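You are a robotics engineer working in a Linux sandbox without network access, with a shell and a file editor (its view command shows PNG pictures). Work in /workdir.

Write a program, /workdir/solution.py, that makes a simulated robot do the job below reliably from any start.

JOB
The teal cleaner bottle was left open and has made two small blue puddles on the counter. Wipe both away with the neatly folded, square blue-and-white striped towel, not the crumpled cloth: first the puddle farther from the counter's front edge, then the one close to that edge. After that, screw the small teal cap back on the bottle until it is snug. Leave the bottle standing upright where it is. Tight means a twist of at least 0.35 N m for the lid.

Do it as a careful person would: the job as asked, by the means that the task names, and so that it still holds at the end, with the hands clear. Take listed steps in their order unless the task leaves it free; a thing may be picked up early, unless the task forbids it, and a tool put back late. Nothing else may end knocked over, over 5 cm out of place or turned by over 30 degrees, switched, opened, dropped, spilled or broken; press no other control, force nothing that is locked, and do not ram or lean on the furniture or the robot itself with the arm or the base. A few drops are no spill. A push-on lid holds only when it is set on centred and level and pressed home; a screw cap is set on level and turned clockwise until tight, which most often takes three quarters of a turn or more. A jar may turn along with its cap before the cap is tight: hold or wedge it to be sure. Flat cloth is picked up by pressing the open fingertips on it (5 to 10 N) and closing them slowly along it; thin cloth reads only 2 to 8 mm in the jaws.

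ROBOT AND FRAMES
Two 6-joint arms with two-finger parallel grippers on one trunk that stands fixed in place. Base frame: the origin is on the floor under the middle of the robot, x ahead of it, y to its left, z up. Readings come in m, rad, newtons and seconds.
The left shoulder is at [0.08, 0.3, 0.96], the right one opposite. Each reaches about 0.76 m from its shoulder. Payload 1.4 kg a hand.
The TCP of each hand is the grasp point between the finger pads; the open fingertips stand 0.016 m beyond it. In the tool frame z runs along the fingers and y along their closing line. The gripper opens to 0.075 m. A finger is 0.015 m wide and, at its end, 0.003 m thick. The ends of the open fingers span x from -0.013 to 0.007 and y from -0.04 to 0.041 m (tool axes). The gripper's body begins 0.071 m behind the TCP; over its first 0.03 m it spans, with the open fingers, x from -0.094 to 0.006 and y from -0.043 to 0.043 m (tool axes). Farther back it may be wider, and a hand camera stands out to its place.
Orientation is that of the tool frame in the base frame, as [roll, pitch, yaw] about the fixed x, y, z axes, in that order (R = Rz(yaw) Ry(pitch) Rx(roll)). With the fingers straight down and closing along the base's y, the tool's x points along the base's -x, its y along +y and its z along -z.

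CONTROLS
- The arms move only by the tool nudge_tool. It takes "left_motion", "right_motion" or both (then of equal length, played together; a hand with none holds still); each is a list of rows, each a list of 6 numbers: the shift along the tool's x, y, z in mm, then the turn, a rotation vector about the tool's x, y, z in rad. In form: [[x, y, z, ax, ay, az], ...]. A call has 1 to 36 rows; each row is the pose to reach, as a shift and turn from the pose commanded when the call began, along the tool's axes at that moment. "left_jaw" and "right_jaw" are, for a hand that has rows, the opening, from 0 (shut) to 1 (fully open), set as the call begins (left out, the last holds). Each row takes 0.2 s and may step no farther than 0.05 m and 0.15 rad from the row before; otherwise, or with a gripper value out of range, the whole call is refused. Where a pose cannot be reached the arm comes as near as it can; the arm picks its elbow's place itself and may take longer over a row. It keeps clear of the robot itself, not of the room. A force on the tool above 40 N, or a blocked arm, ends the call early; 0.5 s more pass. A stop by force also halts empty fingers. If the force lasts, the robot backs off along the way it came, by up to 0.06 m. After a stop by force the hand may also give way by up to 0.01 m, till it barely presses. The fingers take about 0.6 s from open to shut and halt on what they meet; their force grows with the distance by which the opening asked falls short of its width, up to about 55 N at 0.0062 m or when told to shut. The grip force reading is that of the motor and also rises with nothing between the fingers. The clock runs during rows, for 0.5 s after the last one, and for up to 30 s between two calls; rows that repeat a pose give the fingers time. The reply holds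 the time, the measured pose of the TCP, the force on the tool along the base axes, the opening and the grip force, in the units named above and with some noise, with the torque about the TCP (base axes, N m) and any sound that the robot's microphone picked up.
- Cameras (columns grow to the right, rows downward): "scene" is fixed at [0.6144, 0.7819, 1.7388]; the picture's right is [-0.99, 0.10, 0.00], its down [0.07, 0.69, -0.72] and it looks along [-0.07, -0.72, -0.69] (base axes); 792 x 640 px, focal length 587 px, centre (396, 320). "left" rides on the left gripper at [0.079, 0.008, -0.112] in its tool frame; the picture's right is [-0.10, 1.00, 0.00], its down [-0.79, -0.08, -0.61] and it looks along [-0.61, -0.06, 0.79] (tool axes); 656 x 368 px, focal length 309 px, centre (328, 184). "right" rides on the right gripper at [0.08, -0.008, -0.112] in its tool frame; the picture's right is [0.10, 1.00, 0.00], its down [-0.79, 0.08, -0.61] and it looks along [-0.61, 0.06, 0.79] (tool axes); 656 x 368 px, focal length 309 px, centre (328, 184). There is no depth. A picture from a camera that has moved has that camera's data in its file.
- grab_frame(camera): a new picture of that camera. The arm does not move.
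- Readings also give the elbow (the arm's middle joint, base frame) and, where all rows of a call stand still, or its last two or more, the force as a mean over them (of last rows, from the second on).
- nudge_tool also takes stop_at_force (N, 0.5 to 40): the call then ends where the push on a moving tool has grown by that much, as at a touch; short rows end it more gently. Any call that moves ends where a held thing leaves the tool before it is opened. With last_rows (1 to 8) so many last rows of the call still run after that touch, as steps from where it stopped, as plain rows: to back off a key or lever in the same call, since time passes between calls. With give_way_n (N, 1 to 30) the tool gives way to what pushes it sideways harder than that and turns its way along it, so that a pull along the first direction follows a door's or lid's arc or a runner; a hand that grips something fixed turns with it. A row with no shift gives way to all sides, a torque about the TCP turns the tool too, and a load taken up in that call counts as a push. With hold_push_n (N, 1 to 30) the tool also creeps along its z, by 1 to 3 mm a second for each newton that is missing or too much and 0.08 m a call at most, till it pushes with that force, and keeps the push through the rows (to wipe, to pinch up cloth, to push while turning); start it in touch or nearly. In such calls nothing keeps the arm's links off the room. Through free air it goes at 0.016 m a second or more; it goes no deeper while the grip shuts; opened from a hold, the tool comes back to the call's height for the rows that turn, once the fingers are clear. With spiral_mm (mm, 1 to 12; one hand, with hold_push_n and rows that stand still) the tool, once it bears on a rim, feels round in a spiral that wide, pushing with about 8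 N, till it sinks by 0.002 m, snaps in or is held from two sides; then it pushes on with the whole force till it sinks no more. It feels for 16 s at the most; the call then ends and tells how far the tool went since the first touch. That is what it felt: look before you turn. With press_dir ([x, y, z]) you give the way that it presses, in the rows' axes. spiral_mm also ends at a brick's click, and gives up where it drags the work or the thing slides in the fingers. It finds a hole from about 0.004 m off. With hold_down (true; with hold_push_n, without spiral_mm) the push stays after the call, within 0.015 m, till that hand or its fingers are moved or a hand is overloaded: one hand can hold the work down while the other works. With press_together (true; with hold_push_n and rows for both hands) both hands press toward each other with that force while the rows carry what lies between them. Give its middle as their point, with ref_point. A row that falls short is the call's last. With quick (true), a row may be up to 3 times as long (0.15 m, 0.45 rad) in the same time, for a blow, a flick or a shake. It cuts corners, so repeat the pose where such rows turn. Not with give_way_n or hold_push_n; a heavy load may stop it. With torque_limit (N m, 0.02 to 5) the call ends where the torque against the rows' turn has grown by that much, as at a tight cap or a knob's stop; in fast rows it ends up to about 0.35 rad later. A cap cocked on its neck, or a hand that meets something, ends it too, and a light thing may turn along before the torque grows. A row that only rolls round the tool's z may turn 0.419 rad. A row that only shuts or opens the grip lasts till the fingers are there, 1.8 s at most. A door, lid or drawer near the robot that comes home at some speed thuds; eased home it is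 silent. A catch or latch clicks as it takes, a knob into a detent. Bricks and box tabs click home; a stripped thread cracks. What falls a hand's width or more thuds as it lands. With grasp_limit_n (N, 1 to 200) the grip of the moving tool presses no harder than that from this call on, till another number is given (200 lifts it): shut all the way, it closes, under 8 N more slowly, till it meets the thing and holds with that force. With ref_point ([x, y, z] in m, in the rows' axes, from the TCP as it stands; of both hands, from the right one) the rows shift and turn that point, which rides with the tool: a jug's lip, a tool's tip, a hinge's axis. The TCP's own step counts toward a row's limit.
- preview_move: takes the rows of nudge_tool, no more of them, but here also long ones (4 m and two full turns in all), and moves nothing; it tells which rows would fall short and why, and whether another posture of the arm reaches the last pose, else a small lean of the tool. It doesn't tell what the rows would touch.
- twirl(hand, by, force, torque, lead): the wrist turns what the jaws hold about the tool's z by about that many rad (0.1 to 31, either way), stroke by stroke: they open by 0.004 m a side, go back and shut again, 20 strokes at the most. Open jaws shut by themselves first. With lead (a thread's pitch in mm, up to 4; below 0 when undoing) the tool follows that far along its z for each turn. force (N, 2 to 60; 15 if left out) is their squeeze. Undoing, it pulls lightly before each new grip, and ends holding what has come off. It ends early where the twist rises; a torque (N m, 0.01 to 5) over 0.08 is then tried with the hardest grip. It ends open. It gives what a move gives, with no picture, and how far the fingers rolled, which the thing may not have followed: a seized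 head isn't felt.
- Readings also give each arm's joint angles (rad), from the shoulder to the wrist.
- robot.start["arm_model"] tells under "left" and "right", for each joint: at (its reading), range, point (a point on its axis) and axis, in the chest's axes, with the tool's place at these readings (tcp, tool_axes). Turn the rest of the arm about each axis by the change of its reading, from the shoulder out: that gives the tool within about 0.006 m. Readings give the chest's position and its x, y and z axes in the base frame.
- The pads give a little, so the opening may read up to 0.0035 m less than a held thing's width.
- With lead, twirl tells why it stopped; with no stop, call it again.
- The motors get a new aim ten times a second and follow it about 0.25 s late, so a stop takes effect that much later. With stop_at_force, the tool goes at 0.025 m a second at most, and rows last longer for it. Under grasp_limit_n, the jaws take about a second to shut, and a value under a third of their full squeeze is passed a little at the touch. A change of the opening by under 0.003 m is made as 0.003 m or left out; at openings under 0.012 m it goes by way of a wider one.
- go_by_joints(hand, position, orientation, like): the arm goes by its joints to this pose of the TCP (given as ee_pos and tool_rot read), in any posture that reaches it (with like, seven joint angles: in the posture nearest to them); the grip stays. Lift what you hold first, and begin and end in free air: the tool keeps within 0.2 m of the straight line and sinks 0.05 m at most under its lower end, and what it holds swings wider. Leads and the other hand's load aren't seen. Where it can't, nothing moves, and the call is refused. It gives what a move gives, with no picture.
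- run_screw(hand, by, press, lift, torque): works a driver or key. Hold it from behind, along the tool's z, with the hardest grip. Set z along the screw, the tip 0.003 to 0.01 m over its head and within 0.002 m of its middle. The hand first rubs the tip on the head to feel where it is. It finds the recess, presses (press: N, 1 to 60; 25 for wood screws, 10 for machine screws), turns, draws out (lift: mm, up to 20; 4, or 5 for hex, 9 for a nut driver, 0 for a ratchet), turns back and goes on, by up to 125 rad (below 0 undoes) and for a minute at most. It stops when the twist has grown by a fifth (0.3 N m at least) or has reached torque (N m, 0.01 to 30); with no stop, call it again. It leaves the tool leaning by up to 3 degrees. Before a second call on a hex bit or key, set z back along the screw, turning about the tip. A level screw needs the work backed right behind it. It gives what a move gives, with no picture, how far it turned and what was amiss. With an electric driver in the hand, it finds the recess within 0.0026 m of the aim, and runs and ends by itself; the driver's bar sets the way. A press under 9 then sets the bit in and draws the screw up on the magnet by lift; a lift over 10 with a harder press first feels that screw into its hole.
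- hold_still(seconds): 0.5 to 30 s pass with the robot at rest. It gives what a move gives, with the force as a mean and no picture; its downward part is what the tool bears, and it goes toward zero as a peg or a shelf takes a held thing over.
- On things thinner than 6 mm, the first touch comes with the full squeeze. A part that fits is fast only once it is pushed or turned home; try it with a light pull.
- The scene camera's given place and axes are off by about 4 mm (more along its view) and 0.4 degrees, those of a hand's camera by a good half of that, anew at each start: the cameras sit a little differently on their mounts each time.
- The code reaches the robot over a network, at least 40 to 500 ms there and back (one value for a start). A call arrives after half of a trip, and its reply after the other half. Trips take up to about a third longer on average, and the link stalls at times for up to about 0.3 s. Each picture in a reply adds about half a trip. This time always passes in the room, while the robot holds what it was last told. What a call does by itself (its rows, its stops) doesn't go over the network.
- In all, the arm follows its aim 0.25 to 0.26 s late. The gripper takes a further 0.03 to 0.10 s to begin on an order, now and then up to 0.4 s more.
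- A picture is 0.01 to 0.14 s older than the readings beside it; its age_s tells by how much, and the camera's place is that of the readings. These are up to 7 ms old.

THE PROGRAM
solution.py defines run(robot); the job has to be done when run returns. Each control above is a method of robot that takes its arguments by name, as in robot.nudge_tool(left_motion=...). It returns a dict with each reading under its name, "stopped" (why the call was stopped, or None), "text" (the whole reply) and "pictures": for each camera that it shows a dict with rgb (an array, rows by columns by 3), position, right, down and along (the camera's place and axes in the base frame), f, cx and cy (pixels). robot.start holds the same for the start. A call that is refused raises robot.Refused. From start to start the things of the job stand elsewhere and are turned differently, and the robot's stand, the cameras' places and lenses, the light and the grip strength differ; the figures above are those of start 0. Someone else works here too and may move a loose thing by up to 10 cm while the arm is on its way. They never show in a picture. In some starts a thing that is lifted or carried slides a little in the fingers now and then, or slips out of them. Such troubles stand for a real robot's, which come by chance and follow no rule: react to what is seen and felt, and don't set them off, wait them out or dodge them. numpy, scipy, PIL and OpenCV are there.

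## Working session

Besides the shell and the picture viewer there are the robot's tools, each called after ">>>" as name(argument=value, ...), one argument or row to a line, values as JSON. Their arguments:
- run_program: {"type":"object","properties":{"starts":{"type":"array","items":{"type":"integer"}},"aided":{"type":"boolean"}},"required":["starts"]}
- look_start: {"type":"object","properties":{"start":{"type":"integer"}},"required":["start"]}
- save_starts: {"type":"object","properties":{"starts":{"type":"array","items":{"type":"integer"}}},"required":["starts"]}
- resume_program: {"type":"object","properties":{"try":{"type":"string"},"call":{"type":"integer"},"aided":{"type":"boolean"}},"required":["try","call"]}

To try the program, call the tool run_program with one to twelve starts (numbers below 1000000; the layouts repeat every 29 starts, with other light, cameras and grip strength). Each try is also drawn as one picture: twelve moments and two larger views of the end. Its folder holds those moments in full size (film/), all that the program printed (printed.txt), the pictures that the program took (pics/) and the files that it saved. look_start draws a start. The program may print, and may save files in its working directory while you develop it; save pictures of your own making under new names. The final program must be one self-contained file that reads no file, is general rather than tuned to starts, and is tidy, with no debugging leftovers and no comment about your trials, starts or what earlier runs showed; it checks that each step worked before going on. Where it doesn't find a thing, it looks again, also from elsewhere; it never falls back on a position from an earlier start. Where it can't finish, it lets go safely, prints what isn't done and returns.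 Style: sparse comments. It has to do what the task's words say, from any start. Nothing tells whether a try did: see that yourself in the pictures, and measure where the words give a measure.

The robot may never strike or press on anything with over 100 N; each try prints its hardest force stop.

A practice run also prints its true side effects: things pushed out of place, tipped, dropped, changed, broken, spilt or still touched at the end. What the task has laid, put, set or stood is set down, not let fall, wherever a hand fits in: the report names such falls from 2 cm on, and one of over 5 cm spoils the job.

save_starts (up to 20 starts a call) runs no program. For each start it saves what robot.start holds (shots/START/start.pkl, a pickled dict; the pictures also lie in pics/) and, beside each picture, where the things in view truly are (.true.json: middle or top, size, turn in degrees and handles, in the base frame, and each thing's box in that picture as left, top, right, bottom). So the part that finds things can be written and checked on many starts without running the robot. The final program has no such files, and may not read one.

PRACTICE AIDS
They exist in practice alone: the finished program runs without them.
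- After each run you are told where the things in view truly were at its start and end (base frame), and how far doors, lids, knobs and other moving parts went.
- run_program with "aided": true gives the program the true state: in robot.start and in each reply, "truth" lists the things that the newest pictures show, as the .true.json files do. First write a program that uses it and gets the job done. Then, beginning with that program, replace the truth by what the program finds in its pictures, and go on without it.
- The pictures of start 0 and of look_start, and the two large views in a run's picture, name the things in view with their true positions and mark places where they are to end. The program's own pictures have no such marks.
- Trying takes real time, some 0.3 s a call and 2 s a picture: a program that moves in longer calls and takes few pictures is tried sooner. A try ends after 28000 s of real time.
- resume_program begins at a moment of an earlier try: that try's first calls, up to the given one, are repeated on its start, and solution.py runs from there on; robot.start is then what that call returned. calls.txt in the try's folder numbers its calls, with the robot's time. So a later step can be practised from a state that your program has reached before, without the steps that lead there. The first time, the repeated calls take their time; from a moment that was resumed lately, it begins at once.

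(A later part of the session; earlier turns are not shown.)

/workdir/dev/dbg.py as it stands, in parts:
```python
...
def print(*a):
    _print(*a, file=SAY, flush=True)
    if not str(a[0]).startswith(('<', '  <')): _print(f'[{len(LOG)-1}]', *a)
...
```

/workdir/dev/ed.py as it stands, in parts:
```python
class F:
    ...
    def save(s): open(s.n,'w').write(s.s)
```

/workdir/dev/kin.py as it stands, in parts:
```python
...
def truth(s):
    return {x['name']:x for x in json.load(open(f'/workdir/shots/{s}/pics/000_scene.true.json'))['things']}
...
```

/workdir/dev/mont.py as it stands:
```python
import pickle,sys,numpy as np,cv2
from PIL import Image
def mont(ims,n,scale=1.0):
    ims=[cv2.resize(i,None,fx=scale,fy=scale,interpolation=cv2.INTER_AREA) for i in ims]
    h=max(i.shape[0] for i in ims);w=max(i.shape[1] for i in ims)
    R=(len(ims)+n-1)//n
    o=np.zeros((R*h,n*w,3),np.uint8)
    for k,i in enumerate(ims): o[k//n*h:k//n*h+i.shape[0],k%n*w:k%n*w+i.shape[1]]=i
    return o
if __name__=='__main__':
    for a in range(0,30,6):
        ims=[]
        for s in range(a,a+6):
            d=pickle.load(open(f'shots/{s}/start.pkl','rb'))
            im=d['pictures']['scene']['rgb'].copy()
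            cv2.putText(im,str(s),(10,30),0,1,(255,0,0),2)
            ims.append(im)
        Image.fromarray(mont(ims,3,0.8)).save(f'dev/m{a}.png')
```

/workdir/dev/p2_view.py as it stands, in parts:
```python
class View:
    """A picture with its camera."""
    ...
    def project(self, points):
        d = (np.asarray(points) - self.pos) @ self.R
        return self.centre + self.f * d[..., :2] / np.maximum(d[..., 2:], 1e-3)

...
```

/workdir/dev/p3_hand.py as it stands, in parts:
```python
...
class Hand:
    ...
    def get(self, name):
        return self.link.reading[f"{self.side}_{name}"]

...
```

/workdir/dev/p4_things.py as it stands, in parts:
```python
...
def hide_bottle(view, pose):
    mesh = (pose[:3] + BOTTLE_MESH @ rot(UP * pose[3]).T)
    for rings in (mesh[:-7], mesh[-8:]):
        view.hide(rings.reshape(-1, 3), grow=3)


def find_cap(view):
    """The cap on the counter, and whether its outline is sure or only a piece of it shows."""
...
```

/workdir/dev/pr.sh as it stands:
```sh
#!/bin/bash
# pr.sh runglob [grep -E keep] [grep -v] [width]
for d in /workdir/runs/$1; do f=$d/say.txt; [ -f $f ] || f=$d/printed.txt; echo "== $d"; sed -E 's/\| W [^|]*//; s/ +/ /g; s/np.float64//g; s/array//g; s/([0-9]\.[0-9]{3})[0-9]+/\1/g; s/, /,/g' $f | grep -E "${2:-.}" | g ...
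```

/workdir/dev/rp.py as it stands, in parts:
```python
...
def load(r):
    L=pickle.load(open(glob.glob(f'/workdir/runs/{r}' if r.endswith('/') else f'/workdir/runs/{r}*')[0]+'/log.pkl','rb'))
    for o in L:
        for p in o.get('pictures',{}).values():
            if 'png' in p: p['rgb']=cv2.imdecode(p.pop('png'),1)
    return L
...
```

```bash
cd /workdir/dev; cat rp.py | head -60; python3 - <<'E'
from rp import *
L=load('021_start28/')
for i in range(65,93):
    o=L[i]
    c=o['call']
    print(i,c[0],len(c[1].get('right_motion',[])),np.round(o.get('right_joint angles',[0]),3),np.round(o.get('right_ee_pos',[0]),4),np.round(o.get('right_ft_force',[0]),1),o.get('stopped'))
E
./pr.sh '021_start9' 'hook|sight|would|STOP' '^$' 150 | head -70
```

```text
# replay helper: views with corrected camera from a log
import pickle,sys,glob,time
from PIL import Image
exec(open('/workdir/dev/p1_base.py').read()+open('/workdir/dev/p2_view.py').read()+open('/workdir/dev/p3_hand.py').read()+open('/workdir/dev/p4_things.py').read())
from mont import mont
np.set_printoptions(precision=4,suppress=True,linewidth=200)
def load(r):
    L=pickle.load(open(glob.glob(f'/workdir/runs/{r}' if r.endswith('/') else f'/workdir/runs/{r}*')[0]+'/log.pkl','rb'))
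    for o in L:
        for p in o.get('pictures',{}).values():
            if 'png' in p: p['rgb']=cv2.imdecode(p.pop('png'),1)
    return L
class FL:
    def __init__(s,r): s.reading=r
def views(L,side,offsets=None,model=None):
    link=FL(model or L[0]);h=Hand(link,side)
    if offsets is not None: h.offsets=rad(np.array(offsets,float))
    for i,o in enumerate(L):
        if side+'_ee_pos' in o: link.reading=o
        if side in o.get('pictures',{}): yield i,h,h.look(o['pictures'][side])
def draw(v,uvs,S=4,W=80):
    c=np.vstack(uvs).mean(0).astype(int);im=np.pad(v.rgb,((W*2,W*2),(W*2,W*2),(0,0)))[c[1]+W:c[1]+3*W,c[0]+W:c[0]+3*W]
    im=cv2.resize((255*(im/255)**0.7).astype(np.uint8),None,fx=S,fy=S,interpolation=cv2.INTER_CUBIC)
    for uv in uvs:
        for p in uv: cv2.circle(im,tuple(np.round((p-c+W+0.5)*S-0.5).astype(int).tolist()),1,(255,0,0),-1)
    return im
65 nudge_tool 6 [ 0.681  0.527  0.     1.817 -0.463  2.258  0.14 ] [ 0.5533 -0.03    0.956 ] [ 4.4  3.7 -1.9] None
66 nudge_tool 9 [ 0.398  0.456  0.     1.222  0.143  1.604 -0.009] [ 0.6227 -0.0694  1.1291] [ 0.  -0.4 -1.8] None
67 grab_frame 0 [0] [0] [0] None
68 nudge_tool 0 [ 0.398  0.456  0.     1.22   0.143  1.604 -0.009] [ 0.6226 -0.0699  1.1298] [-0.7  0.9 -2.1] None
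69 grab_frame 0 [0] [0] [0] None
70 grab_frame 0 [0] [0] [0] None
71 nudge_tool 2 [ 0.398  0.393  0.     1.243  0.03   1.606 -0.007] [ 0.6195 -0.071   1.1816] [ 0.8  1.1 -0.6] None
72 nudge_tool 9 [ 0.175  0.682  0.     0.757  0.237  0.613 -0.07 ] [ 0.6159 -0.0654  1.194 ] [-8.7 -1.1 -4.1] None
73 nudge_tool 4 [ 0.168  0.677  0.     0.826  0.19   0.607 -0.07 ] [ 0.6198 -0.0691  1.1783] [-2.5 -1.  -0.9] None
74 nudge_tool 4 [ 0.166  0.675  0.     0.838  0.185  0.606 -0.07 ] [ 0.6198 -0.0696  1.1751] [6.3 0.4 2.3] None
75 nudge_tool 4 [ 0.166  0.665  0.     0.85   0.182  0.606 -0.07 ] [ 0.6179 -0.0694  1.1763] [3.1 1.2 0. ] None
76 grab_frame 0 [0] [0] [0] None
77 nudge_tool 8 [ 0.194  0.953  0.     0.291  0.356  0.644 -0.038] [ 0.6446 -0.051   1.1999] [-1.4 -1.1  1.6] None
78 nudge_tool 4 [ 0.199  0.967  0.     0.372  0.295  0.661 -0.028] [ 0.6575 -0.0461  1.1697] [-2.5 -0.8 -1.1] None
79 nudge_tool 4 [ 0.199  0.97   0.     0.356  0.325  0.661 -0.028] [ 0.6559 -0.0473  1.1688] [ 6.7  2.  -0.2] None
80 nudge_tool 4 [ 0.201  0.972  0.     0.325  0.356  0.663 -0.038] [ 0.653  -0.0471  1.1744] [ 1.8 -0.2  0. ] None
81 grab_frame 0 [0] [0] [0] None
82 nudge_tool 4 [ 0.202  0.962  0.     0.351  0.353  0.667 -0.051] [ 0.6525 -0.0459  1.1714] [-1.1 -1.1 -1.8] None
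83 nudge_tool 4 [ 0.202  0.955  0.     0.379  0.321  0.661 -0.054] [ 0.6544 -0.0457  1.1689] [ 4.6 -0.2  0. ] None
84 nudge_tool 4 [ 0.202  0.963  0.     0.307  0.365  0.661 -0.056] [ 0.649  -0.0471  1.1854] [-4.5 -0.7 -1.6] None
85 nudge_tool 8 [ 0.199  1.005  0.     0.283  0.302  0.63  -0.087] [ 0.6571 -0.0449  1.1797] [-5.  -1.2 -0.7] stopped in row 8 (right hand): the arm was blocked; the commanded pose is now the measured one
86 nudge_tool 4 [ 0.199  1.009  0.     0.278  0.379  0.641 -0.079] [ 0.6548 -0.0465  1.1667] [-2.9 -1.1  0.1] None
87 nudge_tool 3 [ 0.201  1.018  0.     0.264  0.386  0.642 -0.077] [ 0.6547 -0.0451  1.1654] [-1.9 -1.3  1.1] None
88 nudge_tool 3 [ 0.201  1.042  0.     0.232  0.382  0.646 -0.072] [ 0.6576 -0.0446  1.1634] [-0.2 -0.5  0.3] None
89 nudge_tool 3 [ 0.206  1.037  0.     0.244  0.344  0.649 -0.065] [ 0.6591 -0.0413  1.1677] [-0.3 -1.   0.8] None
90 nudge_tool 3 [ 0.206  1.019  0.     0.304  0.346  0.651 -0.065] [ 0.6595 -0.0414  1.1557] [4.1 0.3 1.3] None
91 nudge_tool 3 [ 0.218  0.965  0.     0.295  0.496  0.703 -0.176] [ 0.6469 -0.0447  1.1655] [-3.3 -0.8  3.9] None
92 nudge_tool 15 [0.499 0.749 0.    0.651 0.377 2.037 0.101] [ 0.6571 -0.0546  1.1662] [-5.  -3.3  4.9] None
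== /workdir/runs/021_start9
<64> sight [ 0.682 -0.154 1.152] held [-5.166 0.278 -5.277] [-0.1 0.1 0.4] [1.1 0.1] 0.97 [-114.544 -7.091 22.847 ] | B [0.673,-0.148,1.038] 121.0 0 C
<70> sight [ 0.676 -0.156 1.152 ] held [-5.053 -0.085 -5.077] [-0. 0.1 0.2] [-5. -4.5] 0.95 [ 4.694 -0.268 37.157] | B [0.673,-0.148,1.038] 121.0 0 C 
<72> sight [ 0.677 -0.156 1.152] held [-5.580 0.045 -5.166] [-0. 0.2 0.2] [-4.7 -4.5] 0.98 [-4.304 -2.533 40.042] | B [0.673,-0.148,1.038] 121.0 0 C [
<73> hook [-4.301 -0.149 36.919] -9 | B [0.673,-0.148,1.038] 121.0 0 C [0.67,-0.151,1.184] -53.0 6
<74> hook [-4.617 0.115 33.218] -9 | B [0.673,-0.148,1.038] 121.0 0 C [0.669,-0.151,1.18] -53.0 6
<75> hook [-4.345 -0.304 29.809] -9 | B [0.673,-0.148,1.038] 121.0 0 C [0.67,-0.151,1.176] -53.0 6
<76> hook [-4.620 0.156 27.300] -8 | B [0.673,-0.148,1.038] 121.0 0 C [0.669,-0.152,1.173] -53.0 6
<77> hook [-4.575 -0.009 27.215] -5 | B [0.673,-0.148,1.038] 121.0 0 C [0.67,-0.152,1.173] -53.0 6
<78> hook [-4.030 0.601 26.727] -4 | B [0.673,-0.148,1.038] 121.0 0 C [0.67,-0.152,1.173] -53.0 6
<79> hook [-3.718 0.967 26.408 ] -3 | B [0.673,-0.148,1.038] 121.0 0 C [0.67,-0.152,1.173] -53.0 6
<80> hook [-3.121 0.562 29.495] 2 | B [0.673,-0.148,1.038] 121.0 0 C [0.67,-0.152,1.177] -53.0 7
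<81> hook [-2.181 0.049 26.808] 3 | B [0.673,-0.148,1.038] 121.0 0 C [0.671,-0.151,1.174] -53.0 6
<82> hook [-1.280 0.647 27.677] 7 | B [0.673,-0.148,1.038] 121.0 0 C [0.672,-0.151,1.175] -53.0 7
<83> hook [ 0.098 0.386 27.120] 8 | B [0.673,-0.148,1.038] 121.0 0 C [0.673,-0.151,1.175] -53.0 7
<84> hook [ 2.223 -0.304 27.703] 10 | B [0.674,-0.148,1.038] 121.0 1 C [0.675,-0.15,1.175] -53.0 7
<85> hook [ 2.638 -0.335 28.037] 12 | B [0.675,-0.148,1.038] 121.0 1 C [0.676,-0.15,1.175] -53.0 7
<86> hook [ 5.040 -0.267 27.804] 13 | B [0.675,-0.147,1.038] 121.0 1 C [0.677,-0.148,1.176] -53.0 8
<87> hook [ 5.731 -0.138 27.974] 15 | B [0.676,-0.147,1.039] 121.0 1 C [0.678,-0.148,1.176] -53.0 8
<92> sight [ 0.684 -0.151 1.153 ] held [-5.037 -0.069 -5.195] [-0.1 -0. 0.3] [-5.6 -4.1] 0.97 [-11.288 -7.260 39.306] | B [0.677,-0.146,1.039] 121.0 2
<95> sight [ 0.683 -0.149 1.152] held [-5.444 0.399 -5.007] [-0. 0.1 0.2] [-6.1 -4.2] 0.98 [-0.072 -3.629 43.277] | B [0.677,-0.146,1.039] 121.0 2 C [
<98> hook [-6.628 0.361 35.155] -7 | B [0.673,-0.148,1.038] 121.0 0 C [0.675,-0.149,1.182] -54.0 6
<99> hook [-6.355 0.693 31.995] -7 | B [0.673,-0.148,1.038] 121.0 0 C [0.675,-0.148,1.179] -54.0 5
<100> hook [-5.676 0.396 28.899] -6 | B [0.673,-0.148,1.038] 121.0 0 C [0.676,-0.148,1.176] -54.0 5
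<101> hook [-7.177 -0.635 29.251] -2 | B [0.673,-0.148,1.038] 121.0 0 C [0.675,-0.148,1.176] -54.0 6
<102> hook [-6.180 0.722 28.985] 1 | B [0.673,-0.148,1.038] 121.0 0 C [0.675,-0.148,1.176] -54.0 6
<103> hook [-5.968 0.759 28.766] 2 | B [0.673,-0.148,1.038] 121.0 0 C [0.675,-0.148,1.176] -54.0 6
<104> hook [-5.947 0.553 28.6 ] 4 | B [0.673,-0.148,1.038] 121.0 0 C [0.675,-0.148,1.176] -54.0 6
<105> hook [-3.764 1.344 28.769] 5 | B [0.673,-0.148,1.038] 121.0 0 C [0.676,-0.146,1.176] -53.0 6
<106> hook [-0.671 0.619 28.491] 7 | B [0.673,-0.148,1.038] 121.0 0 C [0.679,-0.145,1.176] -53.0 7
<107> hook [ 0.832 -0.030 28.182] 8 | B [0.673,-0.148,1.038] 121.0 0 C [0.681,-0.145,1.176] -53.0 7
<108> hook [ 1.216 -0.180 28.176] 9 | B [0.673,-0.148,1.038] 121.0 0 C [0.681,-0.145,1.176] -53.0 7
<109> hook [ 2.071 -0.318 28.408] 11 | B [0.673,-0.148,1.038] 121.0 0 C [0.682,-0.144,1.176] -54.0 7
<110> hook [ 5.426 -0.007 27.886] 12 | B [0.673,-0.148,1.038] 121.0 0 C [0.684,-0.142,1.176] -54.0 7
<111> hook [ 5.5 0.027 27.959] 14 | B [0.673,-0.148,1.038] 121.0 0 C [0.685,-0.142,1.176] -54.0 7
<112> hook [ 5.743 0.180 27.901] 15 | B [0.673,-0.148,1.038] 121.0 0 C [0.685,-0.141,1.176] -54.0 7
<117> sight [ 0.676 -0.156 1.152 ] held [-5.231 0.094 -5.188] [-0.1 0. 0.3] [-5.3 -4.1] 0.98 [ 2.972 3.505 40.076] | B [0.673,-0.148,1.038] 121.0 0 C 
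<119> sight [ 0.677 -0.155 1.152] held [-4.788 0.263 -4.704 ] [-0.1 -0.1 0.4] [-5.1 -3.9] 0.96 [-1.235 -1.970 38.488] | B [0.673,-0.148,1.038] 121.0 0
<120> hook [-3.838 -0.165 35.697] -10 | B [0.673,-0.148,1.038] 121.0 0 C [0.671,-0.151,1.183] -53.0 6
<121> hook [-4.972 0.808 32.080] -10 | B [0.673,-0.148,1.038] 121.0 0 C [0.669,-0.151,1.179] -53.0 6
<122> hook [-4.823 -0.295 30.168] -8 | B [0.673,-0.148,1.038] 121.0 0 C [0.67,-0.151,1.178] -53.0 6
<123> hook [-4.232 -0.334 26.354] -9 | B [0.673,-0.148,1.038] 121.0 0 C [0.67,-0.151,1.174] -53.0 6
<124> hook [-4.653 0.358 26.093] -5 | B [0.673,-0.148,1.038] 121.0 0 C [0.67,-0.152,1.173] -53.0 6
<125> hook [-4.450 0.451 25.786] -4 | B [0.673,-0.148,1.038] 121.0 0 C [0.67,-0.152,1.173] -53.0 6
<126> hook [-3.765 1.203 26.872] -2 | B [0.673,-0.148,1.038] 121.0 0 C [0.67,-0.152,1.175] -53.0 6
<127> hook [-1.218 0.151 28.447] 2 | B [0.673,-0.148,1.038] 121.0 0 C [0.673,-0.151,1.177] -53.0 7
<128> hook [ 0.549 0.277 27.454] 2 | B [0.673,-0.148,1.038] 121.0 0 C [0.674,-0.151,1.176] -53.0 7
<129> hook [ 1.331 -0.273 27.861] 6 | B [0.673,-0.148,1.038] 121.0 0 C [0.675,-0.151,1.176] -53.0 7
<130> hook [ 1.598 -0.262 28.357] 8 | B [0.673,-0.148,1.038] 121.0 0 C [0.675,-0.151,1.177] -53.0 7
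<131> hook [ 2.706 0.478 27.752] 9 | B [0.673,-0.148,1.038] 121.0 0 C [0.676,-0.15,1.176] -53.0 7
<132> hook [ 4.858 0.189 27.985] 11 | B [0.673,-0.148,1.038] 121.0 0 C [0.678,-0.149,1.176] -53.0 7
<133> hook [ 7.231 -0.079 28.080] 12 | B [0.673,-0.148,1.038] 121.0 0 C [0.68,-0.147,1.177] -53.0 8
<137> sight [ 0.676 -0.156 1.151] held [-4.922 0.317 -4.777] [-0.1 -0. 0.3] [-5.3 -4.3] 0.95 [-3.226 -1.283 40.870] | B [0.673,-0.148,1.038] 121.0 0 C
<141> hook [-8.757 0.388 35.214] -9 | B [0.673,-0.148,1.038] 121.0 0 C [0.666,-0.155,1.182] -54.0 6
<142> hook [-8.197 -0.131 33.514] -7 | B [0.673,-0.148,1.038] 121.0 0 C [0.667,-0.155,1.18] -54.0 6
<143> hook [-7.256 -0.248 30.433 ] -7 | B [0.673,-0.148,1.038] 121.0 0 C [0.668,-0.155,1.178] -54.0 6
<144> hook [-7.944 -0.502 26.437] -7 | B [0.673,-0.148,1.038] 121.0 0 C [0.667,-0.155,1.173] -54.0 6
<145> hook [-8.652 0.826 26.025] -4 | B [0.673,-0.148,1.038] 121.0 0 C [0.666,-0.155,1.173] -54.0 6
<146> hook [-8.439 0.732 25.930] -2 | B [0.673,-0.148,1.038] 121.0 0 C [0.666,-0.155,1.173] -54.0 6
<147> hook [-8.005 0.511 27.642] 1 | B [0.673,-0.148,1.038] 121.0 0 C [0.666,-0.155,1.175] -53.0 7
<148> hook [-5.350 0.858 28.939] 4 | B [0.673,-0.148,1.038] 121.0 0 C [0.669,-0.155,1.177] -53.0 7
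<149> hook [-3.066 -0.641 26.652] 3 | B [0.673,-0.148,1.038] 121.0 0 C [0.671,-0.154,1.175] -53.0 7
<150> hook [-2.709 0.286 27.177] 7 | B [0.673,-0.148,1.038] 121.0 0 C [0.671,-0.154,1.175] -53.0 7
<151> hook [-1.722 0.847 27.231] 8 | B [0.673,-0.148,1.038] 121.0 0 C [0.671,-0.153,1.175] -53.0 7
<152> hook [-1.151 0.266 26.852] 10 | B [0.673,-0.148,1.038] 121.0 0 C [0.672,-0.152,1.175] -53.0 7
<153> hook [ 1.320 -0.822 27.226] 11 | B [0.674,-0.148,1.038] 121.0 1 C [0.675,-0.152,1.175] -53.0 8
<154> hook [ 2.818 0.307 27.297 ] 13 | B [0.675,-0.147,1.038] 121.0 1 C [0.675,-0.15,1.175] -53.0 8
<155> hook [ 3.39 0.208 27.294 ] 14 | B [0.675,-0.147,1.038] 121.0 1 C [0.676,-0.15,1.176] -53.0 8
<156> hook [ 4.539 -0.061 27.744] 16 | B [0.675,-0.147,1.038] 121.0 1 C [0.677,-0.149,1.176] -53.0 8
<157> hook [ 5.386 -0.183 27.729] 18 | B [0.676,-0.146,1.039] 121.0 1 C [0.678,-0.149,1.176] -53.0 9
```

```bash
cd /workdir; ls runs | tail -30; ls runs/020_start19; f=$(ls runs/020_start19/*.py 2>/dev/null | head -1); [ -n "$f" ] && sed -n '/def hook/,/def bottle_pose/p' $f; cd dev; cat reach.py | head -30; python3 - <<'E'
from kin import *
import numpy as np
for s in range(29):
    T={x['name']:x for x in truth(s)} if isinstance(truth(s),list) else truth(s)
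    b=T['cleaner bottle']['centre'];c=T['lid']['centre'] if 'lid' in T else None
    print(s,np.round(b[:2],3),T['cleaner bottle']['yaw'],'dR %.3f dL %.3f'%(np.hypot(b[0]-.08,b[1]+.3),np.hypot(b[0]-.08,b[1]-.3)),c)
E
```

```text
018_start12
018_start2
019_start0
019_start10
019_start11
019_start2
019_start21
019_start4
020_start14
020_start15
020_start16
020_start17
020_start18
020_start19
020_start22
020_start3
020_start6
020_start7
020_start8
020_start9
021_start13
021_start17
021_start23
021_start24
021_start25
021_start26
021_start27
021_start28
021_start6
021_start9
calls.txt
film
film.png
log.pkl
pics
printed.txt
say.txt
solution.py
    def hook(self, neck, ahead):
        """Lets the cap's dipped far edge down behind the neck and draws it back until the near edge drops too."""
        forward = heading(self.yaw)
        self.settle(neck + ahead * forward + 0.035 * UP, self.yaw, flat=0.001, upright=0.003, tries=5)
        before = 1.0
        for _ in range(18):
            centre = self.centre()
            height = centre[2] - neck[2]
            p, R = self.hand.fk(self.hand.sent_angles() + self.hand.offsets)
            say('  hook', (centre - neck) @ rot(UP * self.yaw) * 1e3, round((centre - p - R @ self.held)[2] * 1e3))
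            if height < 0.019:
                return self.has_cap(self.hand)
            resting = height < 0.0255 or height < 0.029 and before - height < 0.0007
            ahead, before = ahead - 0.0013 * resting, height
            if ahead < -0.007:
                break
            aside = np.clip((neck + ahead * forward - centre)[:2], -0.003, 0.003)
            self.hand.shift(np.r_[aside, -0.0015 if resting else -0.0035], rows=3)
        return False

    def seat(self):
        neck = self.room.bottle[:3] + NECK_TOP * UP
        radial, self.dip = self.hand.bearing(neck)[0], 0.0
        self.room.travel(self.hand, *self.pose(neck + 0.04 * UP - 0.11 * heading(radial), radial), step=0.03)
        self.room.bottle = self.bottle_pose()
        neck = self.sight(self.room.bottle[:3] + NECK_TOP * UP, 0.04, level=True)
        self.dip = self.DIP
        self.yaw = self.headings(neck)[1]
        for yaw in (radial, self.yaw):
            self.hand.move(*self.pose(neck + 0.05 * UP, yaw), step=0.025)
        for ahead in (0.004, 0.006, 0.004, 0.008):
            for _ in range(3):
                self.settle(neck + 0.003 * heading(self.yaw) + 0.039 * UP, self.yaw, flat=0.002, upright=0.004, tries=4)
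                before, neck = neck, self.sight(neck, 0.02)
                if norm(neck - before) < 0.004:
                    break
            if self.hook(neck, ahead):
                self.top = np.r_[(self.centre() + neck)[:2] / 2, neck[2] + SEATED]
                self.on, self.dip, self.engaged = True, 0.0, 0.0
                self.room.bottle[:2] = self.top[:2]
                if self.home is None:
                    self.home = self.room.bottle.copy()
                self.twist(self.yaw, push=2.0)
                say('seated', (self.centre() - self.top) * 1e3)
                return
            self.hand.shift(0.02 * UP)
            self.hand.move(*self.pose(neck + 0.044 * UP, self.yaw), step=0.012)
        raise Trouble("the cap would not go over the neck")

    def bottle_pose(self, turn=0.0, spread=0.3):
from kin import *
d=start(0);arms={h:Arm(d['arm_model'][h]) for h in('left','right')}
print(arms['left'].fk(arms['left'].at))
for s in range(29):
    b=np.array(truth(s)['cleaner bottle']['centre']);out=[]
    for h,z,pitches in(('right',1.165,(0,10,20,30)),('left',1.165,(0,)),('left',1.03,(0,))):
      for pitch in pitches:
        ok=[]
        for yaw in range(-120,121,10):
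            q,e=arms[h].ik(np.r_[b[:2],z],tool(np.radians(yaw),np.radians(pitch)),np.array([0,0.5,1.6,-0.3,1.57,0]),40)
            if e<1e-3: ok.append(yaw)
        out.append(f'{h[0]}{pitch}:{(min(ok),max(ok)) if ok else None}')
    print(s,b[:2],truth(s)['cleaner bottle']['yaw'],*out)
0 [ 0.537 -0.099] 0.0 dR 0.499 dL 0.607 [0.55, -0.03, 0.926]
1 [ 0.644 -0.222] 52.0 dR 0.569 dL 0.768 [0.55, -0.03, 0.926]
2 [ 0.543 -0.16 ] -169.0 dR 0.484 dL 0.653 [0.55, -0.08, 0.926]
3 [ 0.532 -0.206] -30.0 dR 0.462 dL 0.678 [0.4, -0.13, 0.926]
4 [ 0.617 -0.27 ] 69.0 dR 0.538 dL 0.783 [0.4, -0.13, 0.926]
5 [ 0.564 -0.193] 2.0 dR 0.496 dL 0.691 [0.55, -0.08, 0.926]
6 [ 0.694 -0.213] 54.0 dR 0.620 dL 0.800 [0.55, -0.08, 0.926]
7 [ 0.557 -0.335] -9.0 dR 0.478 dL 0.794 [0.55, -0.08, 0.926]
8 [ 0.558 -0.273] -18.0 dR 0.479 dL 0.746 [0.4, -0.13, 0.926]
9 [ 0.673 -0.148] 121.0 dR 0.612 dL 0.743 [0.55, -0.03, 0.926]
10 [ 0.631 -0.084] -66.0 dR 0.592 dL 0.672 [0.55, -0.03, 0.926]
11 [ 0.551 -0.368] -114.0 dR 0.476 dL 0.817 [0.55, -0.13, 0.926]
12 [ 0.627 -0.282] 148.0 dR 0.547 dL 0.799 [0.55, -0.08, 0.926]
13 [ 0.66  -0.236] -20.0 dR 0.584 dL 0.790 [0.6, -0.03, 0.926]
14 [ 0.533 -0.304] -158.0 dR 0.453 dL 0.755 [0.55, -0.08, 0.926]
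15 [ 0.541 -0.172] -138.0 dR 0.478 dL 0.660 [0.55, -0.08, 0.926]
16 [ 0.527 -0.268] 54.0 dR 0.448 dL 0.723 [0.4, -0.13, 0.926]
17 [ 0.679 -0.218] -143.0 dR 0.605 dL 0.792 [0.55, -0.13, 0.926]
18 [ 0.606 -0.223] -103.0 dR 0.532 dL 0.742 [0.55, -0.08, 0.926]
19 [ 0.55  -0.199] -82.0 dR 0.481 dL 0.685 [0.55, -0.08, 0.926]
20 [ 0.587 -0.272] 175.0 dR 0.508 dL 0.764 [0.55, -0.18, 0.926]
21 [ 0.624 -0.337] 128.0 dR 0.545 dL 0.838 [0.55, -0.08, 0.926]
22 [ 0.638 -0.28 ] -82.0 dR 0.558 dL 0.805 [0.55, -0.13, 0.926]
23 [ 0.588 -0.193] 100.0 dR 0.519 dL 0.708 [0.55, -0.08, 0.926]
24 [ 0.615 -0.218] -173.0 dR 0.541 dL 0.745 [0.55, -0.08, 0.926]
25 [ 0.532 -0.243] -114.0 dR 0.456 dL 0.707 [0.55, -0.08, 0.926]
26 [ 0.646 -0.204] -61.0 dR 0.574 dL 0.758 [0.55, -0.08, 0.926]
27 [ 0.648 -0.251] 69.0 dR 0.570 dL 0.791 [0.55, -0.08, 0.926]
28 [ 0.644 -0.054] -94.0 dR 0.615 dL 0.666 [0.55, -0.03, 0.926]
```

```bash
cd /workdir/dev; ./pr.sh '0[12][0189]_start*' 'at cap|grasp |inspect' | cut -d'|' -f1 | paste -sd' ' | sed 's/== /\n/g' | sed 's#/workdir/runs/##' | cut -c1-200 | tail -32; ./pr.sh '020_start*' 'hook|seated|would' | cut -d'|' -f1 | grep -c hook;  ./pr.sh '020_start1[45]' 'hook|seated|would|sight' '^$' 150
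```

```text
011_start5 
018_start1 <13> inspect [ 0.650 -0.231 0.915 0.834] 0.517 0.463 0.446  <13> grasp right [ 0. 11.] 0.066  <21> at cap [0.276 0.001 2.085]  
018_start12 <13> inspect [ 0.625 -0.291 0.915 2.511] 0.328 0.452 0.440  <13> grasp right [ 0. 11.] 0.066  <21> at cap [-0.131 -0.212 2.398]  
018_start2 <13> inspect [ 0.536 -0.160 0.919 0.228] 0.163 0.453 0.456  <13> grasp right [-6. 11.] 0.053  <21> at cap [0.091 0.506 2.437]  
019_start0 <13> inspect [ 0.527 -0.097 0.924 0.031] 0.266 0.456 0.441  <13> grasp right [-18. 11.] 0.053  <20> at cap [ 0.392 -0.070 2.425]  
019_start10 <13> inspect [ 0.625 -0.079 0.916 2.011 ] 0.275 0.453 0.458  <13> grasp right [ 0. 11.] 0.066  <21> at cap [0.444 0.666 1.940]  
019_start11 <13> inspect [ 0.562 -0.367 0.914 1.206] 0.367 0.468 0.462  <13> grasp right [ 0. 11.] 0.066  <21> at cap [-0.238 -0.430 -0.151]  
019_start2 <13> inspect [ 0.536 -0.161 0.918 0.255 ] 0.147 0.453 0.456  <13> grasp right [-6. 11.] 0.053  <21> at cap [0.583 0.572 1.876]  
019_start21 <13> inspect [ 0.629 -0.337 0.914 2.228 ] 0.4 0.460 0.461  <13> grasp right [ 0. 11.] 0.066  <22> at cap [0.426 0.251 1.646]  
019_start4 <16> inspect [ 0.601 -0.253 0.916 1.207] 0.188 0.304 0.307  <16> grasp right [ 0. 11.] 0.066  <23> at cap [ 0.311 -0.094 1.138]  
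020_start14 <51> inspect [ 0.525 -0.304 0.915 0.388] 0.333 0.448 0.443  <51> grasp right [ 0. 11.] 0.066  <58> at cap [0.368 0.626 1.605]  
020_start15 <49> inspect [ 0.503 -0.157 0.952 0.351] 0.266 0.456 0.463  <49> grasp right [ 0. 11.] 0.053  <57> at cap [0.356 0.236 1.682]  
020_start16 <51> inspect [ 0.500 -0.254 0.928 1.041] 0.235 0.310 0.291  <51> grasp right [ 0. 11.] 0.066  <62> at cap [0.982 1.097 3.977]  
020_start17 <106> inspect [ 0.687 -0.221 0.909 0.657] 0.255 0.451 0.452  <106> grasp right [ 0. 11.] 0.066  <113> at cap [ 0.079 -0.689 2.404]  
020_start18 <51> inspect [ 0.608 -0.216 0.920 1.391] 0.290 0.466 0.458  <51> grasp right [ 0. 11.] 0.066  <62> at cap [0.886 0.594 3.523]  
020_start19 <52> inspect [ 0.532 -0.199 0.920 1.818] 0.313 0.444 0.453  <52> grasp right [ 0. 11.] 0.066  <62> at cap [0.779 0.674 3.985]  
020_start22 <51> inspect [ 0.638 -0.281 0.916 1.749] 0.25 0.458 0.455  <51> grasp right [ 0. 11.] 0.066  <59> at cap [0.085 0.258 1.244]  
020_start3 <49> inspect [ 0.543 -0.202 0.914 2.599 ] 0.112 0.311 0.301  <49> grasp right [ 0. 11.] 0.066  <56> at cap [0.208 0.158 2.494]  
020_start6 <51> inspect [ 0.698 -0.207 0.915 1.014 ] 0.238 0.466 0.468  <51> grasp right [ 0. 11.] 0.066  <59> at cap [-0.415 0.287 1.668]  
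020_start7 <51> inspect [ 0.509 -0.298 0.949 2.810] 0.166 0.456 0.456  <51> grasp right [ 0. 11.] 0.066  <62> at cap [1.058 1.042 3.383]  
020_start8 <52> inspect [ 0.562 -0.273 0.910 2.659] 0.220 0.309 0.309  <52> grasp right [ 0. 11.] 0.066  <59> at cap [-0.143 -0.061 2.172]  
020_start9 <49> inspect [ 0.691 -0.155 0.909 2.156] 0.146 0.470 0.455  <49> grasp right [ 0. 11.] 0.066  <57> at cap [ 0.042 -0.106 1.236]  
021_start13 <53> inspect [ 0.668 -0.235 0.913 -0.313 ] 0.283 0.522 0.511  <53> grasp right [ 0. 11.] 0.066  <61> at cap [-0.982 -0.409 -0.645]  
021_start17 <52> inspect [ 0.688 -0.219 0.914 0.645] 0.25 0.458 0.452  <52> grasp right [ 0. 11.] 0.066  <62> at cap [ 0.474 -0.986 2.433 ]  
021_start23 <53> inspect [ 0.587 -0.193 0.914 1.809] 0.235 0.457 0.455  <53> grasp right [ 0. 11.] 0.066  <61> at cap [0.041 0.294 1.860]  
021_start24 <52> inspect [ 0.645 -0.216 0.907 0.243] 0.161 0.477 0.455  <52> grasp right [ 0. 11.] 0.066  <60> at cap [-0.882 -0.035 0.318]  
021_start25 <62> inspect [ 0.533 -0.243 0.913 1.138] 0.348 0.457 0.454  <62> grasp right [ 0. 11.] 0.066  <70> at cap [0.461 0.335 2.308]  
021_start26 <52> inspect [ 0.633 -0.206 0.921 2.149] 0.25 0.449 0.456  <52> grasp right [ 0. 11.] 0.066  <62> at cap [ 0.721 -0.939 2.072]  
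021_start27 <52> inspect [ 0.647 -0.241 0.914 1.166] 0.363 0.458 0.469  <52> grasp right [ 0. 11.] 0.066  <63> at cap [1.097 0.645 4.303]  
021_start28 <52> inspect [ 0.721 -0.026 0.880 1.270] 0.390 0.473 0.474  <52> grasp right [ 0. 11.] 0.066  <63> at cap [0.641 0.776 3.790]  
021_start6 <52> inspect [ 0.670 -0.195 0.932 1.046] 0.244 0.469 0.468  <52> grasp right [ 0. 11.] 0.066  <62> at cap [0.096 0.305 2.415]  
021_start9 <52> inspect [ 0.699 -0.156 0.907 2.140] 0.134 0.472 0.455  <52> grasp right [ 0. 11.] 0.066  <59> at cap [0.413 1.345 2.253] 
99
== /workdir/runs/020_start14
<63> sight [ 0.526 -0.303 1.149] held [-3.037 1.016 -3.888] [-0.1 -0.4 0.6] [0.3 0.1] 0.91 [-114.935 4.912 42.141] | B [0.533,-0.304,1.038] -158.0 0 C
<70> sight [ 0.521 -0.301 1.149] held [-4.31 2.092 -4.059] [-0.1 -0.4 0.3] [6.3 4.4] 0.97 [ 7.593 0.532 36.681] | B [0.533,-0.304,1.038] -158.0 0 C [0
<73> sight [ 0.521 -0.301 1.149] held [-3.473 2.126 -3.349] [-0.1 -0.2 0.5] [5.2 4.7] 0.96 [ 0.983 2.834 39.948] | B [0.533,-0.304,1.038] -158.0 0 C [
<74> hook [ 3.731 0.778 37.338] -2 | B [0.533,-0.304,1.038] -158.0 0 C [0.535,-0.302,1.185] -47.0 8
<75> hook [ 3.546 -0.681 31.187] -4 | B [0.533,-0.304,1.038] -158.0 0 C [0.537,-0.302,1.178] -47.0 8
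<76> hook [ 4.284 0.107 28.462] -3 | B [0.533,-0.304,1.038] -158.0 0 C [0.536,-0.302,1.175] -47.0 8
<77> hook [ 3.649 -0.077 26.012 ] -2 | B [0.533,-0.304,1.038] -158.0 0 C [0.536,-0.302,1.173] -47.0 8
<78> hook [ 4.213 0.594 26.104] 1 | B [0.533,-0.304,1.038] -158.0 0 C [0.536,-0.302,1.173] -47.0 7
<79> hook [ 4.110 -0.158 25.936] 3 | B [0.533,-0.304,1.038] -158.0 0 C [0.536,-0.301,1.173] -47.0 7
<80> hook [ 2.291 -0.418 25.098] 3 | B [0.533,-0.304,1.038] -158.0 0 C [0.535,-0.301,1.173] -47.0 7
<81> hook [ 1.450 -0.037 25.019] 5 | B [0.533,-0.304,1.038] -158.0 0 C [0.534,-0.301,1.173] -47.0 7
<82> hook [-1.538 -0.844 20.016 ] 1 | B [0.533,-0.304,1.038] -158.0 0 C [0.533,-0.304,1.167] -47.0 7
<83> hook [-2.292 -0.214 16.009] -1 | B [0.532,-0.304,1.038] -158.0 0 C [0.532,-0.304,1.163] -47.0 7
<84> seated [ 0.168 -0.723 -0.655] | B [0.532,-0.305,1.038] -158.0 0 C [0.533,-0.305,1.157] -47.0 0
== /workdir/runs/020_start15
<62> sight [ 0.544 -0.169 1.148] held [-3.949 0.587 -4.378] [-0.1 -0.3 0.3] [0.8 0.2] 0.94 [-100.731 -23.964 31.689] | B [0.541,-0.172,1.038] -138.0 0
<66> sight [ 0.540 -0.165 1.148] held [-3.700 0.98 -2.889] [-0. 0.3 0.1] [3.9 5.2] 0.94 [ 7.192 -1.928 39.742] | B [0.541,-0.172,1.038] -138.0 0 C [0.
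<69> sight [ 0.539 -0.165 1.148] held [-4.382 0.488 -4.237] [-0.1 0.3 0.4] [3.6 5.8] 0.94 [ 1.896 1.387 38.403] | B [0.541,-0.172,1.038] -138.0 0 C [0
<74> hook [ 4.994 -0.802 35.702] 0 | B [0.541,-0.172,1.038] -138.0 0 C [0.544,-0.168,1.182] -32.0 8
<75> hook [ 5.610 -1.678 27.417] -4 | B [0.541,-0.172,1.038] -138.0 0 C [0.546,-0.168,1.174] -32.0 8
<76> hook [ 4.142 -0.124 26.595] -2 | B [0.541,-0.172,1.038] -138.0 0 C [0.544,-0.168,1.173] -32.0 8
<77> hook [ 4.287 0.000 26.320] 2 | B [0.541,-0.172,1.038] -138.0 0 C [0.543,-0.168,1.173] -32.0 7
<78> hook [ 3.393 -0.044 26.316] 3 | B [0.541,-0.172,1.038] -138.0 0 C [0.543,-0.168,1.173] -32.0 7
<79> hook [ 2.835 -0.461 26.256] 5 | B [0.541,-0.172,1.038] -138.0 0 C [0.543,-0.168,1.173] -31.0 7
<80> hook [ 1.204 -0.444 26.253] 6 | B [0.541,-0.172,1.038] -138.0 0 C [0.542,-0.168,1.173] -31.0 7
<81> hook [-1.412 0.746 26.305] 8 | B [0.54,-0.171,1.038] -138.0 0 C [0.539,-0.17,1.173] -31.0 7
<82> hook [-3.201 0.338 21.318] 4 | B [0.54,-0.172,1.038] -138.0 0 C [0.539,-0.172,1.168] -31.0 7
<83> hook [-3.505 0.524 17.052] 1 | B [0.54,-0.172,1.038] -138.0 1 C [0.538,-0.172,1.164] -31.0 7
<84> seated [ 0.636 -0.478 0.557] | B [0.54,-0.173,1.038] -139.0 0 C [0.541,-0.173,1.157] -32.0 0
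```

```bash
cd /workdir/dev; ./pr.sh '02[01]_start*' 'left sees' '^$' 110 | grep -v == | awk '{print}' | head -44; ./pr.sh '02[01]_start*' '> bottle' '^$' 110 | grep -v == | python3 -c "
import sys,re,numpy as np
R=[]
for l in sys.stdin:
    v=[float(x) for x in re.findall(r'-?\d+\.\d*',l)]
    if len(v)>=10: R.append([v[0]-v[6],v[1]-v[7],v[2]-.914,(v[4]-v[9]+90)%180-90,v[5]])
R=np.array(R);np.set_printoptions(precision=3,suppress=True);print(len(R));print(np.percentile(R,[0,2,10,50,90,98,100],axis=0))"
```

```text
<144> left sees [ 0.515 -0.242 0.908 -0.74 ] 0.5 | B [0.527,-0.26,1.038] 127.0 0 C [0.527,-0.26,1.155] 108.0 0
<146> left sees [ 0.529 -0.249 0.910 -0.830] 0.532 | B [0.527,-0.26,1.038] 127.0 0 C [0.527,-0.26,1.155] 107.0
<117> left sees [ 0.504 -0.174 0.909 -0.644] 0.419 | B [0.528,-0.173,1.038] 144.0 0 C [0.528,-0.173,1.155] 105
<119> left sees [ 0.510 -0.175 0.921 -0.603] 0.435 | B [0.528,-0.173,1.038] 144.0 0 C [0.528,-0.173,1.155] 105
<139> left sees [ 0.538 -0.244 0.917 -0.755 ] 0.507 | B [0.532,-0.244,1.038] -44.0 0 C [0.532,-0.244,1.154] -2
<141> left sees [ 0.540 -0.239 0.913 -0.786] 0.459 | B [0.532,-0.244,1.038] -44.0 0 C [0.532,-0.244,1.154] -24
<185> left sees [ 0.645 -0.194 0.934 -0.501] 0.460 | B [0.622,-0.172,1.038] 145.0 0 C [0.622,-0.172,1.156] 124
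<187> left sees [ 0.631 -0.178 0.926 -0.523] 0.421 | B [0.622,-0.172,1.038] 146.0 0 C [0.622,-0.172,1.156] 124
<147> left sees [ 0.566 -0.205 0.918 -0.696] 0.433 | B [0.575,-0.205,1.038] 136.0 0 C [0.574,-0.205,1.156] 91.
<149> left sees [ 0.567 -0.203 0.913 -0.689] 0.466 | B [0.575,-0.206,1.038] 136.0 0 C [0.574,-0.205,1.156] 91.
<146> left sees [ 0.546 -0.194 0.914 -1.163] 0.566 | B [0.528,-0.196,1.038] 114.0 0 C [0.528,-0.196,1.154] -78
<148> left sees [ 0.545 -0.190 0.913 -1.223] 0.483 | B [0.528,-0.196,1.038] 114.0 0 C [0.528,-0.196,1.154] -78
<144> left sees [ 0.595 -0.248 0.922 -0.533] 0.476 | B [0.573,-0.22,1.038] 141.0 0 C [0.573,-0.22,1.155] 62.0 
<146> left sees [ 0.580 -0.226 0.918 -0.652] 0.441 | B [0.573,-0.22,1.038] 141.0 0 C [0.573,-0.22,1.155] 62.0 
<92> left sees [ 0.515 -0.219 0.932 2.270] 0.539 | B [0.529,-0.206,1.038] -52.0 0 C [0.53,-0.206,1.156] -79.0 
<94> left sees [ 0.512 -0.208 0.926 2.277] 0.476 | B [0.529,-0.206,1.038] -52.0 0 C [0.53,-0.206,1.156] -79.0 
<151> left sees [ 0.541 -0.237 0.912 2.273] 0.383 | B [0.539,-0.243,1.038] -51.0 0 C [0.539,-0.243,1.155] 113.
<153> left sees [ 0.540 -0.232 0.908 2.257] 0.442 | B [0.539,-0.243,1.038] -51.0 0 C [0.539,-0.243,1.155] 113.
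<122> left sees [ 0.533 -0.241 0.918 2.246] 0.444 | B [0.53,-0.245,1.038] -52.0 0 C [0.53,-0.245,1.155] 175.0 
<124> left sees [ 0.529 -0.231 0.910 2.177] 0.491 | B [0.53,-0.245,1.038] -52.0 0 C [0.531,-0.245,1.155] 175.0
<263> left sees [ 0.591 -0.159 0.918 -0.847] 0.457 | B [0.598,-0.163,1.038] -48.0 0 C [0.598,-0.163,1.155] 177
<265> left sees [ 0.593 -0.159 0.917 -0.822] 0.409 | B [0.598,-0.163,1.038] -48.0 0 C [0.598,-0.163,1.155] 177
<165> left sees [ 0.627 -0.168 0.915 -0.821] 0.516 | B [0.616,-0.171,1.038] 132.0 0 C [0.616,-0.171,1.155] 81.
<167> left sees [ 0.626 -0.168 0.913 -0.842] 0.426 | B [0.616,-0.171,1.038] 132.0 0 C [0.616,-0.171,1.155] 82.
<148> left sees [ 0.588 -0.180 0.916 -0.631] 0.466 | B [0.577,-0.177,1.038] -39.0 0 C [0.577,-0.177,1.155] 80.
<150> left sees [ 0.589 -0.176 0.915 -0.641] 0.466 | B [0.577,-0.177,1.038] -39.0 0 C [0.577,-0.177,1.155] 80.
<221> left sees [ 0.575 -0.177 0.915 -0.813] 0.45 | B [0.577,-0.183,1.038] 136.0 0 C [0.577,-0.183,1.155] 133.
<223> left sees [ 0.575 -0.179 0.915 -0.810] 0.475 | B [0.577,-0.183,1.038] 136.0 0 C [0.577,-0.183,1.155] 133
<135> left sees [ 0.516 -0.216 0.909 -0.697] 0.459 | B [0.525,-0.229,1.038] 132.0 0 C [0.525,-0.23,1.155] 63.0
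<137> left sees [ 0.527 -0.220 0.910 -0.756] 0.491 | B [0.525,-0.229,1.038] 132.0 0 C [0.525,-0.23,1.155] 63.0
<159> left sees [ 0.573 -0.138 0.902 2.527] 0.5 | B [0.607,-0.159,1.038] -49.0 0 C [0.608,-0.159,1.155] -143.0
<161> left sees [ 0.590 -0.144 0.903 2.386] 0.5 | B [0.607,-0.159,1.038] -49.0 0 C [0.608,-0.159,1.155] -143.0
<217> left sees [ 0.592 -0.196 0.918 -0.695] 0.423 | B [0.597,-0.198,1.038] -43.0 0 C [0.597,-0.198,1.155] 53.
<219> left sees [ 0.595 -0.195 0.916 -0.697] 0.475 | B [0.597,-0.198,1.038] -43.0 0 C [0.597,-0.198,1.155] 53.
<270> left sees [ 0.639 -0.167 0.922 -0.618] 0.609 | B [0.62,-0.149,1.038] -38.0 0 C [0.62,-0.149,1.155] 81.0 
<272> left sees [ 0.629 -0.153 0.917 -0.664] 0.451 | B [0.62,-0.149,1.038] -38.0 0 C [0.62,-0.149,1.155] 81.0 
<431> left sees [ 0.611 -0.124 0.907 -0.688] 0.390 | B [0.622,-0.128,1.038] -39.0 0 C [0.622,-0.129,1.155] 13.
<433> left sees [ 0.609 -0.126 0.905 -0.664] 0.459 | B [0.622,-0.129,1.038] -39.0 0 C [0.622,-0.129,1.155] 13.
205
[[ -0.027  -0.095  -0.071 -29.605   0.156]
 [ -0.019  -0.016  -0.02   -6.203   0.39 ]
 [ -0.009  -0.012  -0.014  -3.314   0.482]
 [  0.001   0.     -0.005   0.068   0.666]
 [  0.013   0.012   0.004   3.399   0.862]
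 [  0.018   0.015   0.015  10.248   0.953]
 [  0.083   0.045   0.075  54.88    0.968]]
```

```bash
cd /workdir/dev; ./pr.sh '021_start24' '.' 'twist|hook|sight' 170 | tail -n 36
```

```text
<208> bottle [ 0.578 -0.181 0.909 -0.781] -44.796 0.641 | B [0.578,-0.183,1.038] 135.0 1 C [0.579,-0.183,1.155] 132.0 1
<212> regrip [ 0.599 -0.180 1.158] [ 0.604 -0.180 1.158] | B [0.577,-0.183,1.038] 135.0 0 C [0.577,-0.183,1.155] 133.0 0
<221> left sees [ 0.575 -0.177 0.915 -0.813] 0.45 | B [0.577,-0.183,1.038] 136.0 0 C [0.577,-0.183,1.155] 133.0 0
<223> left sees [ 0.575 -0.179 0.915 -0.810] 0.475 | B [0.577,-0.183,1.038] 136.0 0 C [0.577,-0.183,1.155] 133.0 0
<227> left grip 0.059 [ 2.599 -1.717 6.510] | B [0.577,-0.183,1.038] 136.0 0 C [0.577,-0.183,1.155] 133.0 0
<245> regrip [ 0.599 -0.181 1.157] [ 0.599 -0.180 1.158] | B [0.577,-0.184,1.038] 136.0 0 C [0.577,-0.184,1.154] 75.0 0
<265> regrip [ 0.598 -0.183 1.156] [ 0.599 -0.181 1.157] | B [0.577,-0.184,1.038] 136.0 0 C [0.577,-0.185,1.154] 17.0 0
<278> bottle [ 0.58 -0.179 0.9 -0.808 ] -46.295 0.391 | B [0.576,-0.185,1.038] 135.0 0 C [0.576,-0.186,1.154] 5.0 0
<280> bottle [ 0.579 -0.189 0.912 -0.876] -50.218 0.655 | B [0.576,-0.185,1.038] 135.0 0 C [0.576,-0.186,1.154] 5.0 0
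<280> back [ 44.820 -28.850 0. ] 58.082 | B [0.576,-0.185,1.038] 135.0 0 C [0.576,-0.186,1.154] 5.0 0
<284> regrip [ 0.598 -0.183 1.154] [ 0.598 -0.183 1.156] | B [0.577,-0.185,1.038] 134.0 0 C [0.577,-0.185,1.154] 5.0 0
<295> lifted 5.100 7.325 0.997 | B [0.577,-0.185,1.044] 135.0 0 C [0.577,-0.185,1.16] 6.0 0
<297> carry 15.726 4.763 | B [0.589,-0.187,1.052] 144.0 1 C [0.587,-0.187,1.168] 15.0 1
<299> carry 11.192 4.654 | B [0.594,-0.193,1.047] 154.0 0 C [0.594,-0.193,1.163] 25.0 0
<301> carry 11.359 4.536 | B [0.599,-0.198,1.048] 164.0 0 C [0.599,-0.198,1.163] 35.0 0
<303> carry 15.570 4.207 | B [0.604,-0.203,1.052] 174.0 1 C [0.603,-0.204,1.168] 44.0 1
<305> carry 12.691 4.022 | B [0.611,-0.208,1.049] -176.0 0 C [0.611,-0.209,1.164] 54.0 0
 <306> STOP stopped in row 3 (right hand): the held thing left the tool; the commanded pose is now the measured one
Trouble: the bottle slipped while it was moved.
<311> bottle [ 0.616 -0.203 0.903 0.066] 3.828 0.666 | B [0.614,-0.207,1.038] -174.0 0 C [0.614,-0.207,1.154] 57.0 0
<315> cap [ 0.735 -0.010 0.926 ] [ 0.612 -0.209 0.914 0.133] | B [0.614,-0.207,1.038] -174.0 0 C [0.614,-0.207,1.154] 57.0 0
Trouble: the right hand cannot reach [ 0.6 -0.03 1.03].
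<319> bottle [ 0.612 -0.209 0.913 0.131] 7.555 0.549 | B [0.614,-0.207,1.038] -174.0 0 C [0.614,-0.207,1.154] 57.0 0
<321> bottle [ 0.616 -0.209 0.913 0.066] 3.794 0.701 | B [0.614,-0.207,1.038] -174.0 0 C [0.614,-0.207,1.154] 57.0 0
<324> cap [ 0.735 -0.010 0.926 ] [ 0.612 -0.209 0.913 0.132] | B [0.614,-0.207,1.038] -174.0 0 C [0.614,-0.207,1.154] 57.0 0
Trouble: the right hand cannot reach [ 0.6 -0.03 1.03].
<328> bottle [ 0.612 -0.209 0.913 0.130] 7.497 0.538 | B [0.614,-0.207,1.038] -174.0 0 C [0.614,-0.207,1.154] 57.0 0
<330> bottle [ 0.616 -0.209 0.913 0.063] 3.654 0.758 | B [0.614,-0.207,1.038] -174.0 0 C [0.614,-0.207,1.154] 57.0 0
<333> cap [ 0.735 -0.010 0.926 ] [ 0.612 -0.209 0.913 0.131] | B [0.614,-0.207,1.038] -174.0 0 C [0.614,-0.207,1.154] 57.0 0
Trouble: the right hand cannot reach [ 0.6 -0.03 1.03].
<337> bottle [ 0.612 -0.209 0.913 0.133] 7.639 0.543 | B [0.614,-0.207,1.038] -174.0 0 C [0.614,-0.207,1.154] 57.0 0
<339> bottle [ 0.617 -0.211 0.913 0.072] 4.172 0.701 | B [0.614,-0.207,1.038] -174.0 0 C [0.614,-0.207,1.154] 57.0 0
<342> cap [ 0.735 -0.010 0.926 ] [ 0.612 -0.209 0.914 0.132] | B [0.614,-0.207,1.038] -174.0 0 C [0.614,-0.207,1.154] 57.0 0
Trouble: the right hand cannot reach [ 0.6 -0.03 1.03].
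<346> end | B [0.614,-0.207,1.038] -174.0 0 C [0.614,-0.207,1.154] 57.0 0
Not done: screwing the cap tight,putting the bottle back.
```

```bash
cd /workdir/dev; python3 - <<'E'
from rp import *
L=load('021_start24/')
v=View(L[315]['pictures']['scene'])
hide_bottle(v,np.array([0.612,-0.209,0.914,0.133]))
print(find_cap(v))
p=v.project([0.735,-0.01,0.926]);print(p)
im=v.rgb.copy();cv2.circle(im,tuple(p.astype(int).tolist()),22,(255,0,0),1)
Image.fromarray(cv2.resize(im[150:500,150:600],None,fx=2,fy=2,interpolation=cv2.INTER_CUBIC)).save('v.png')
E
```

```text
(array([ 0.7364, -0.0101,  0.926 ]), False)
[570.5355 428.5291]
```

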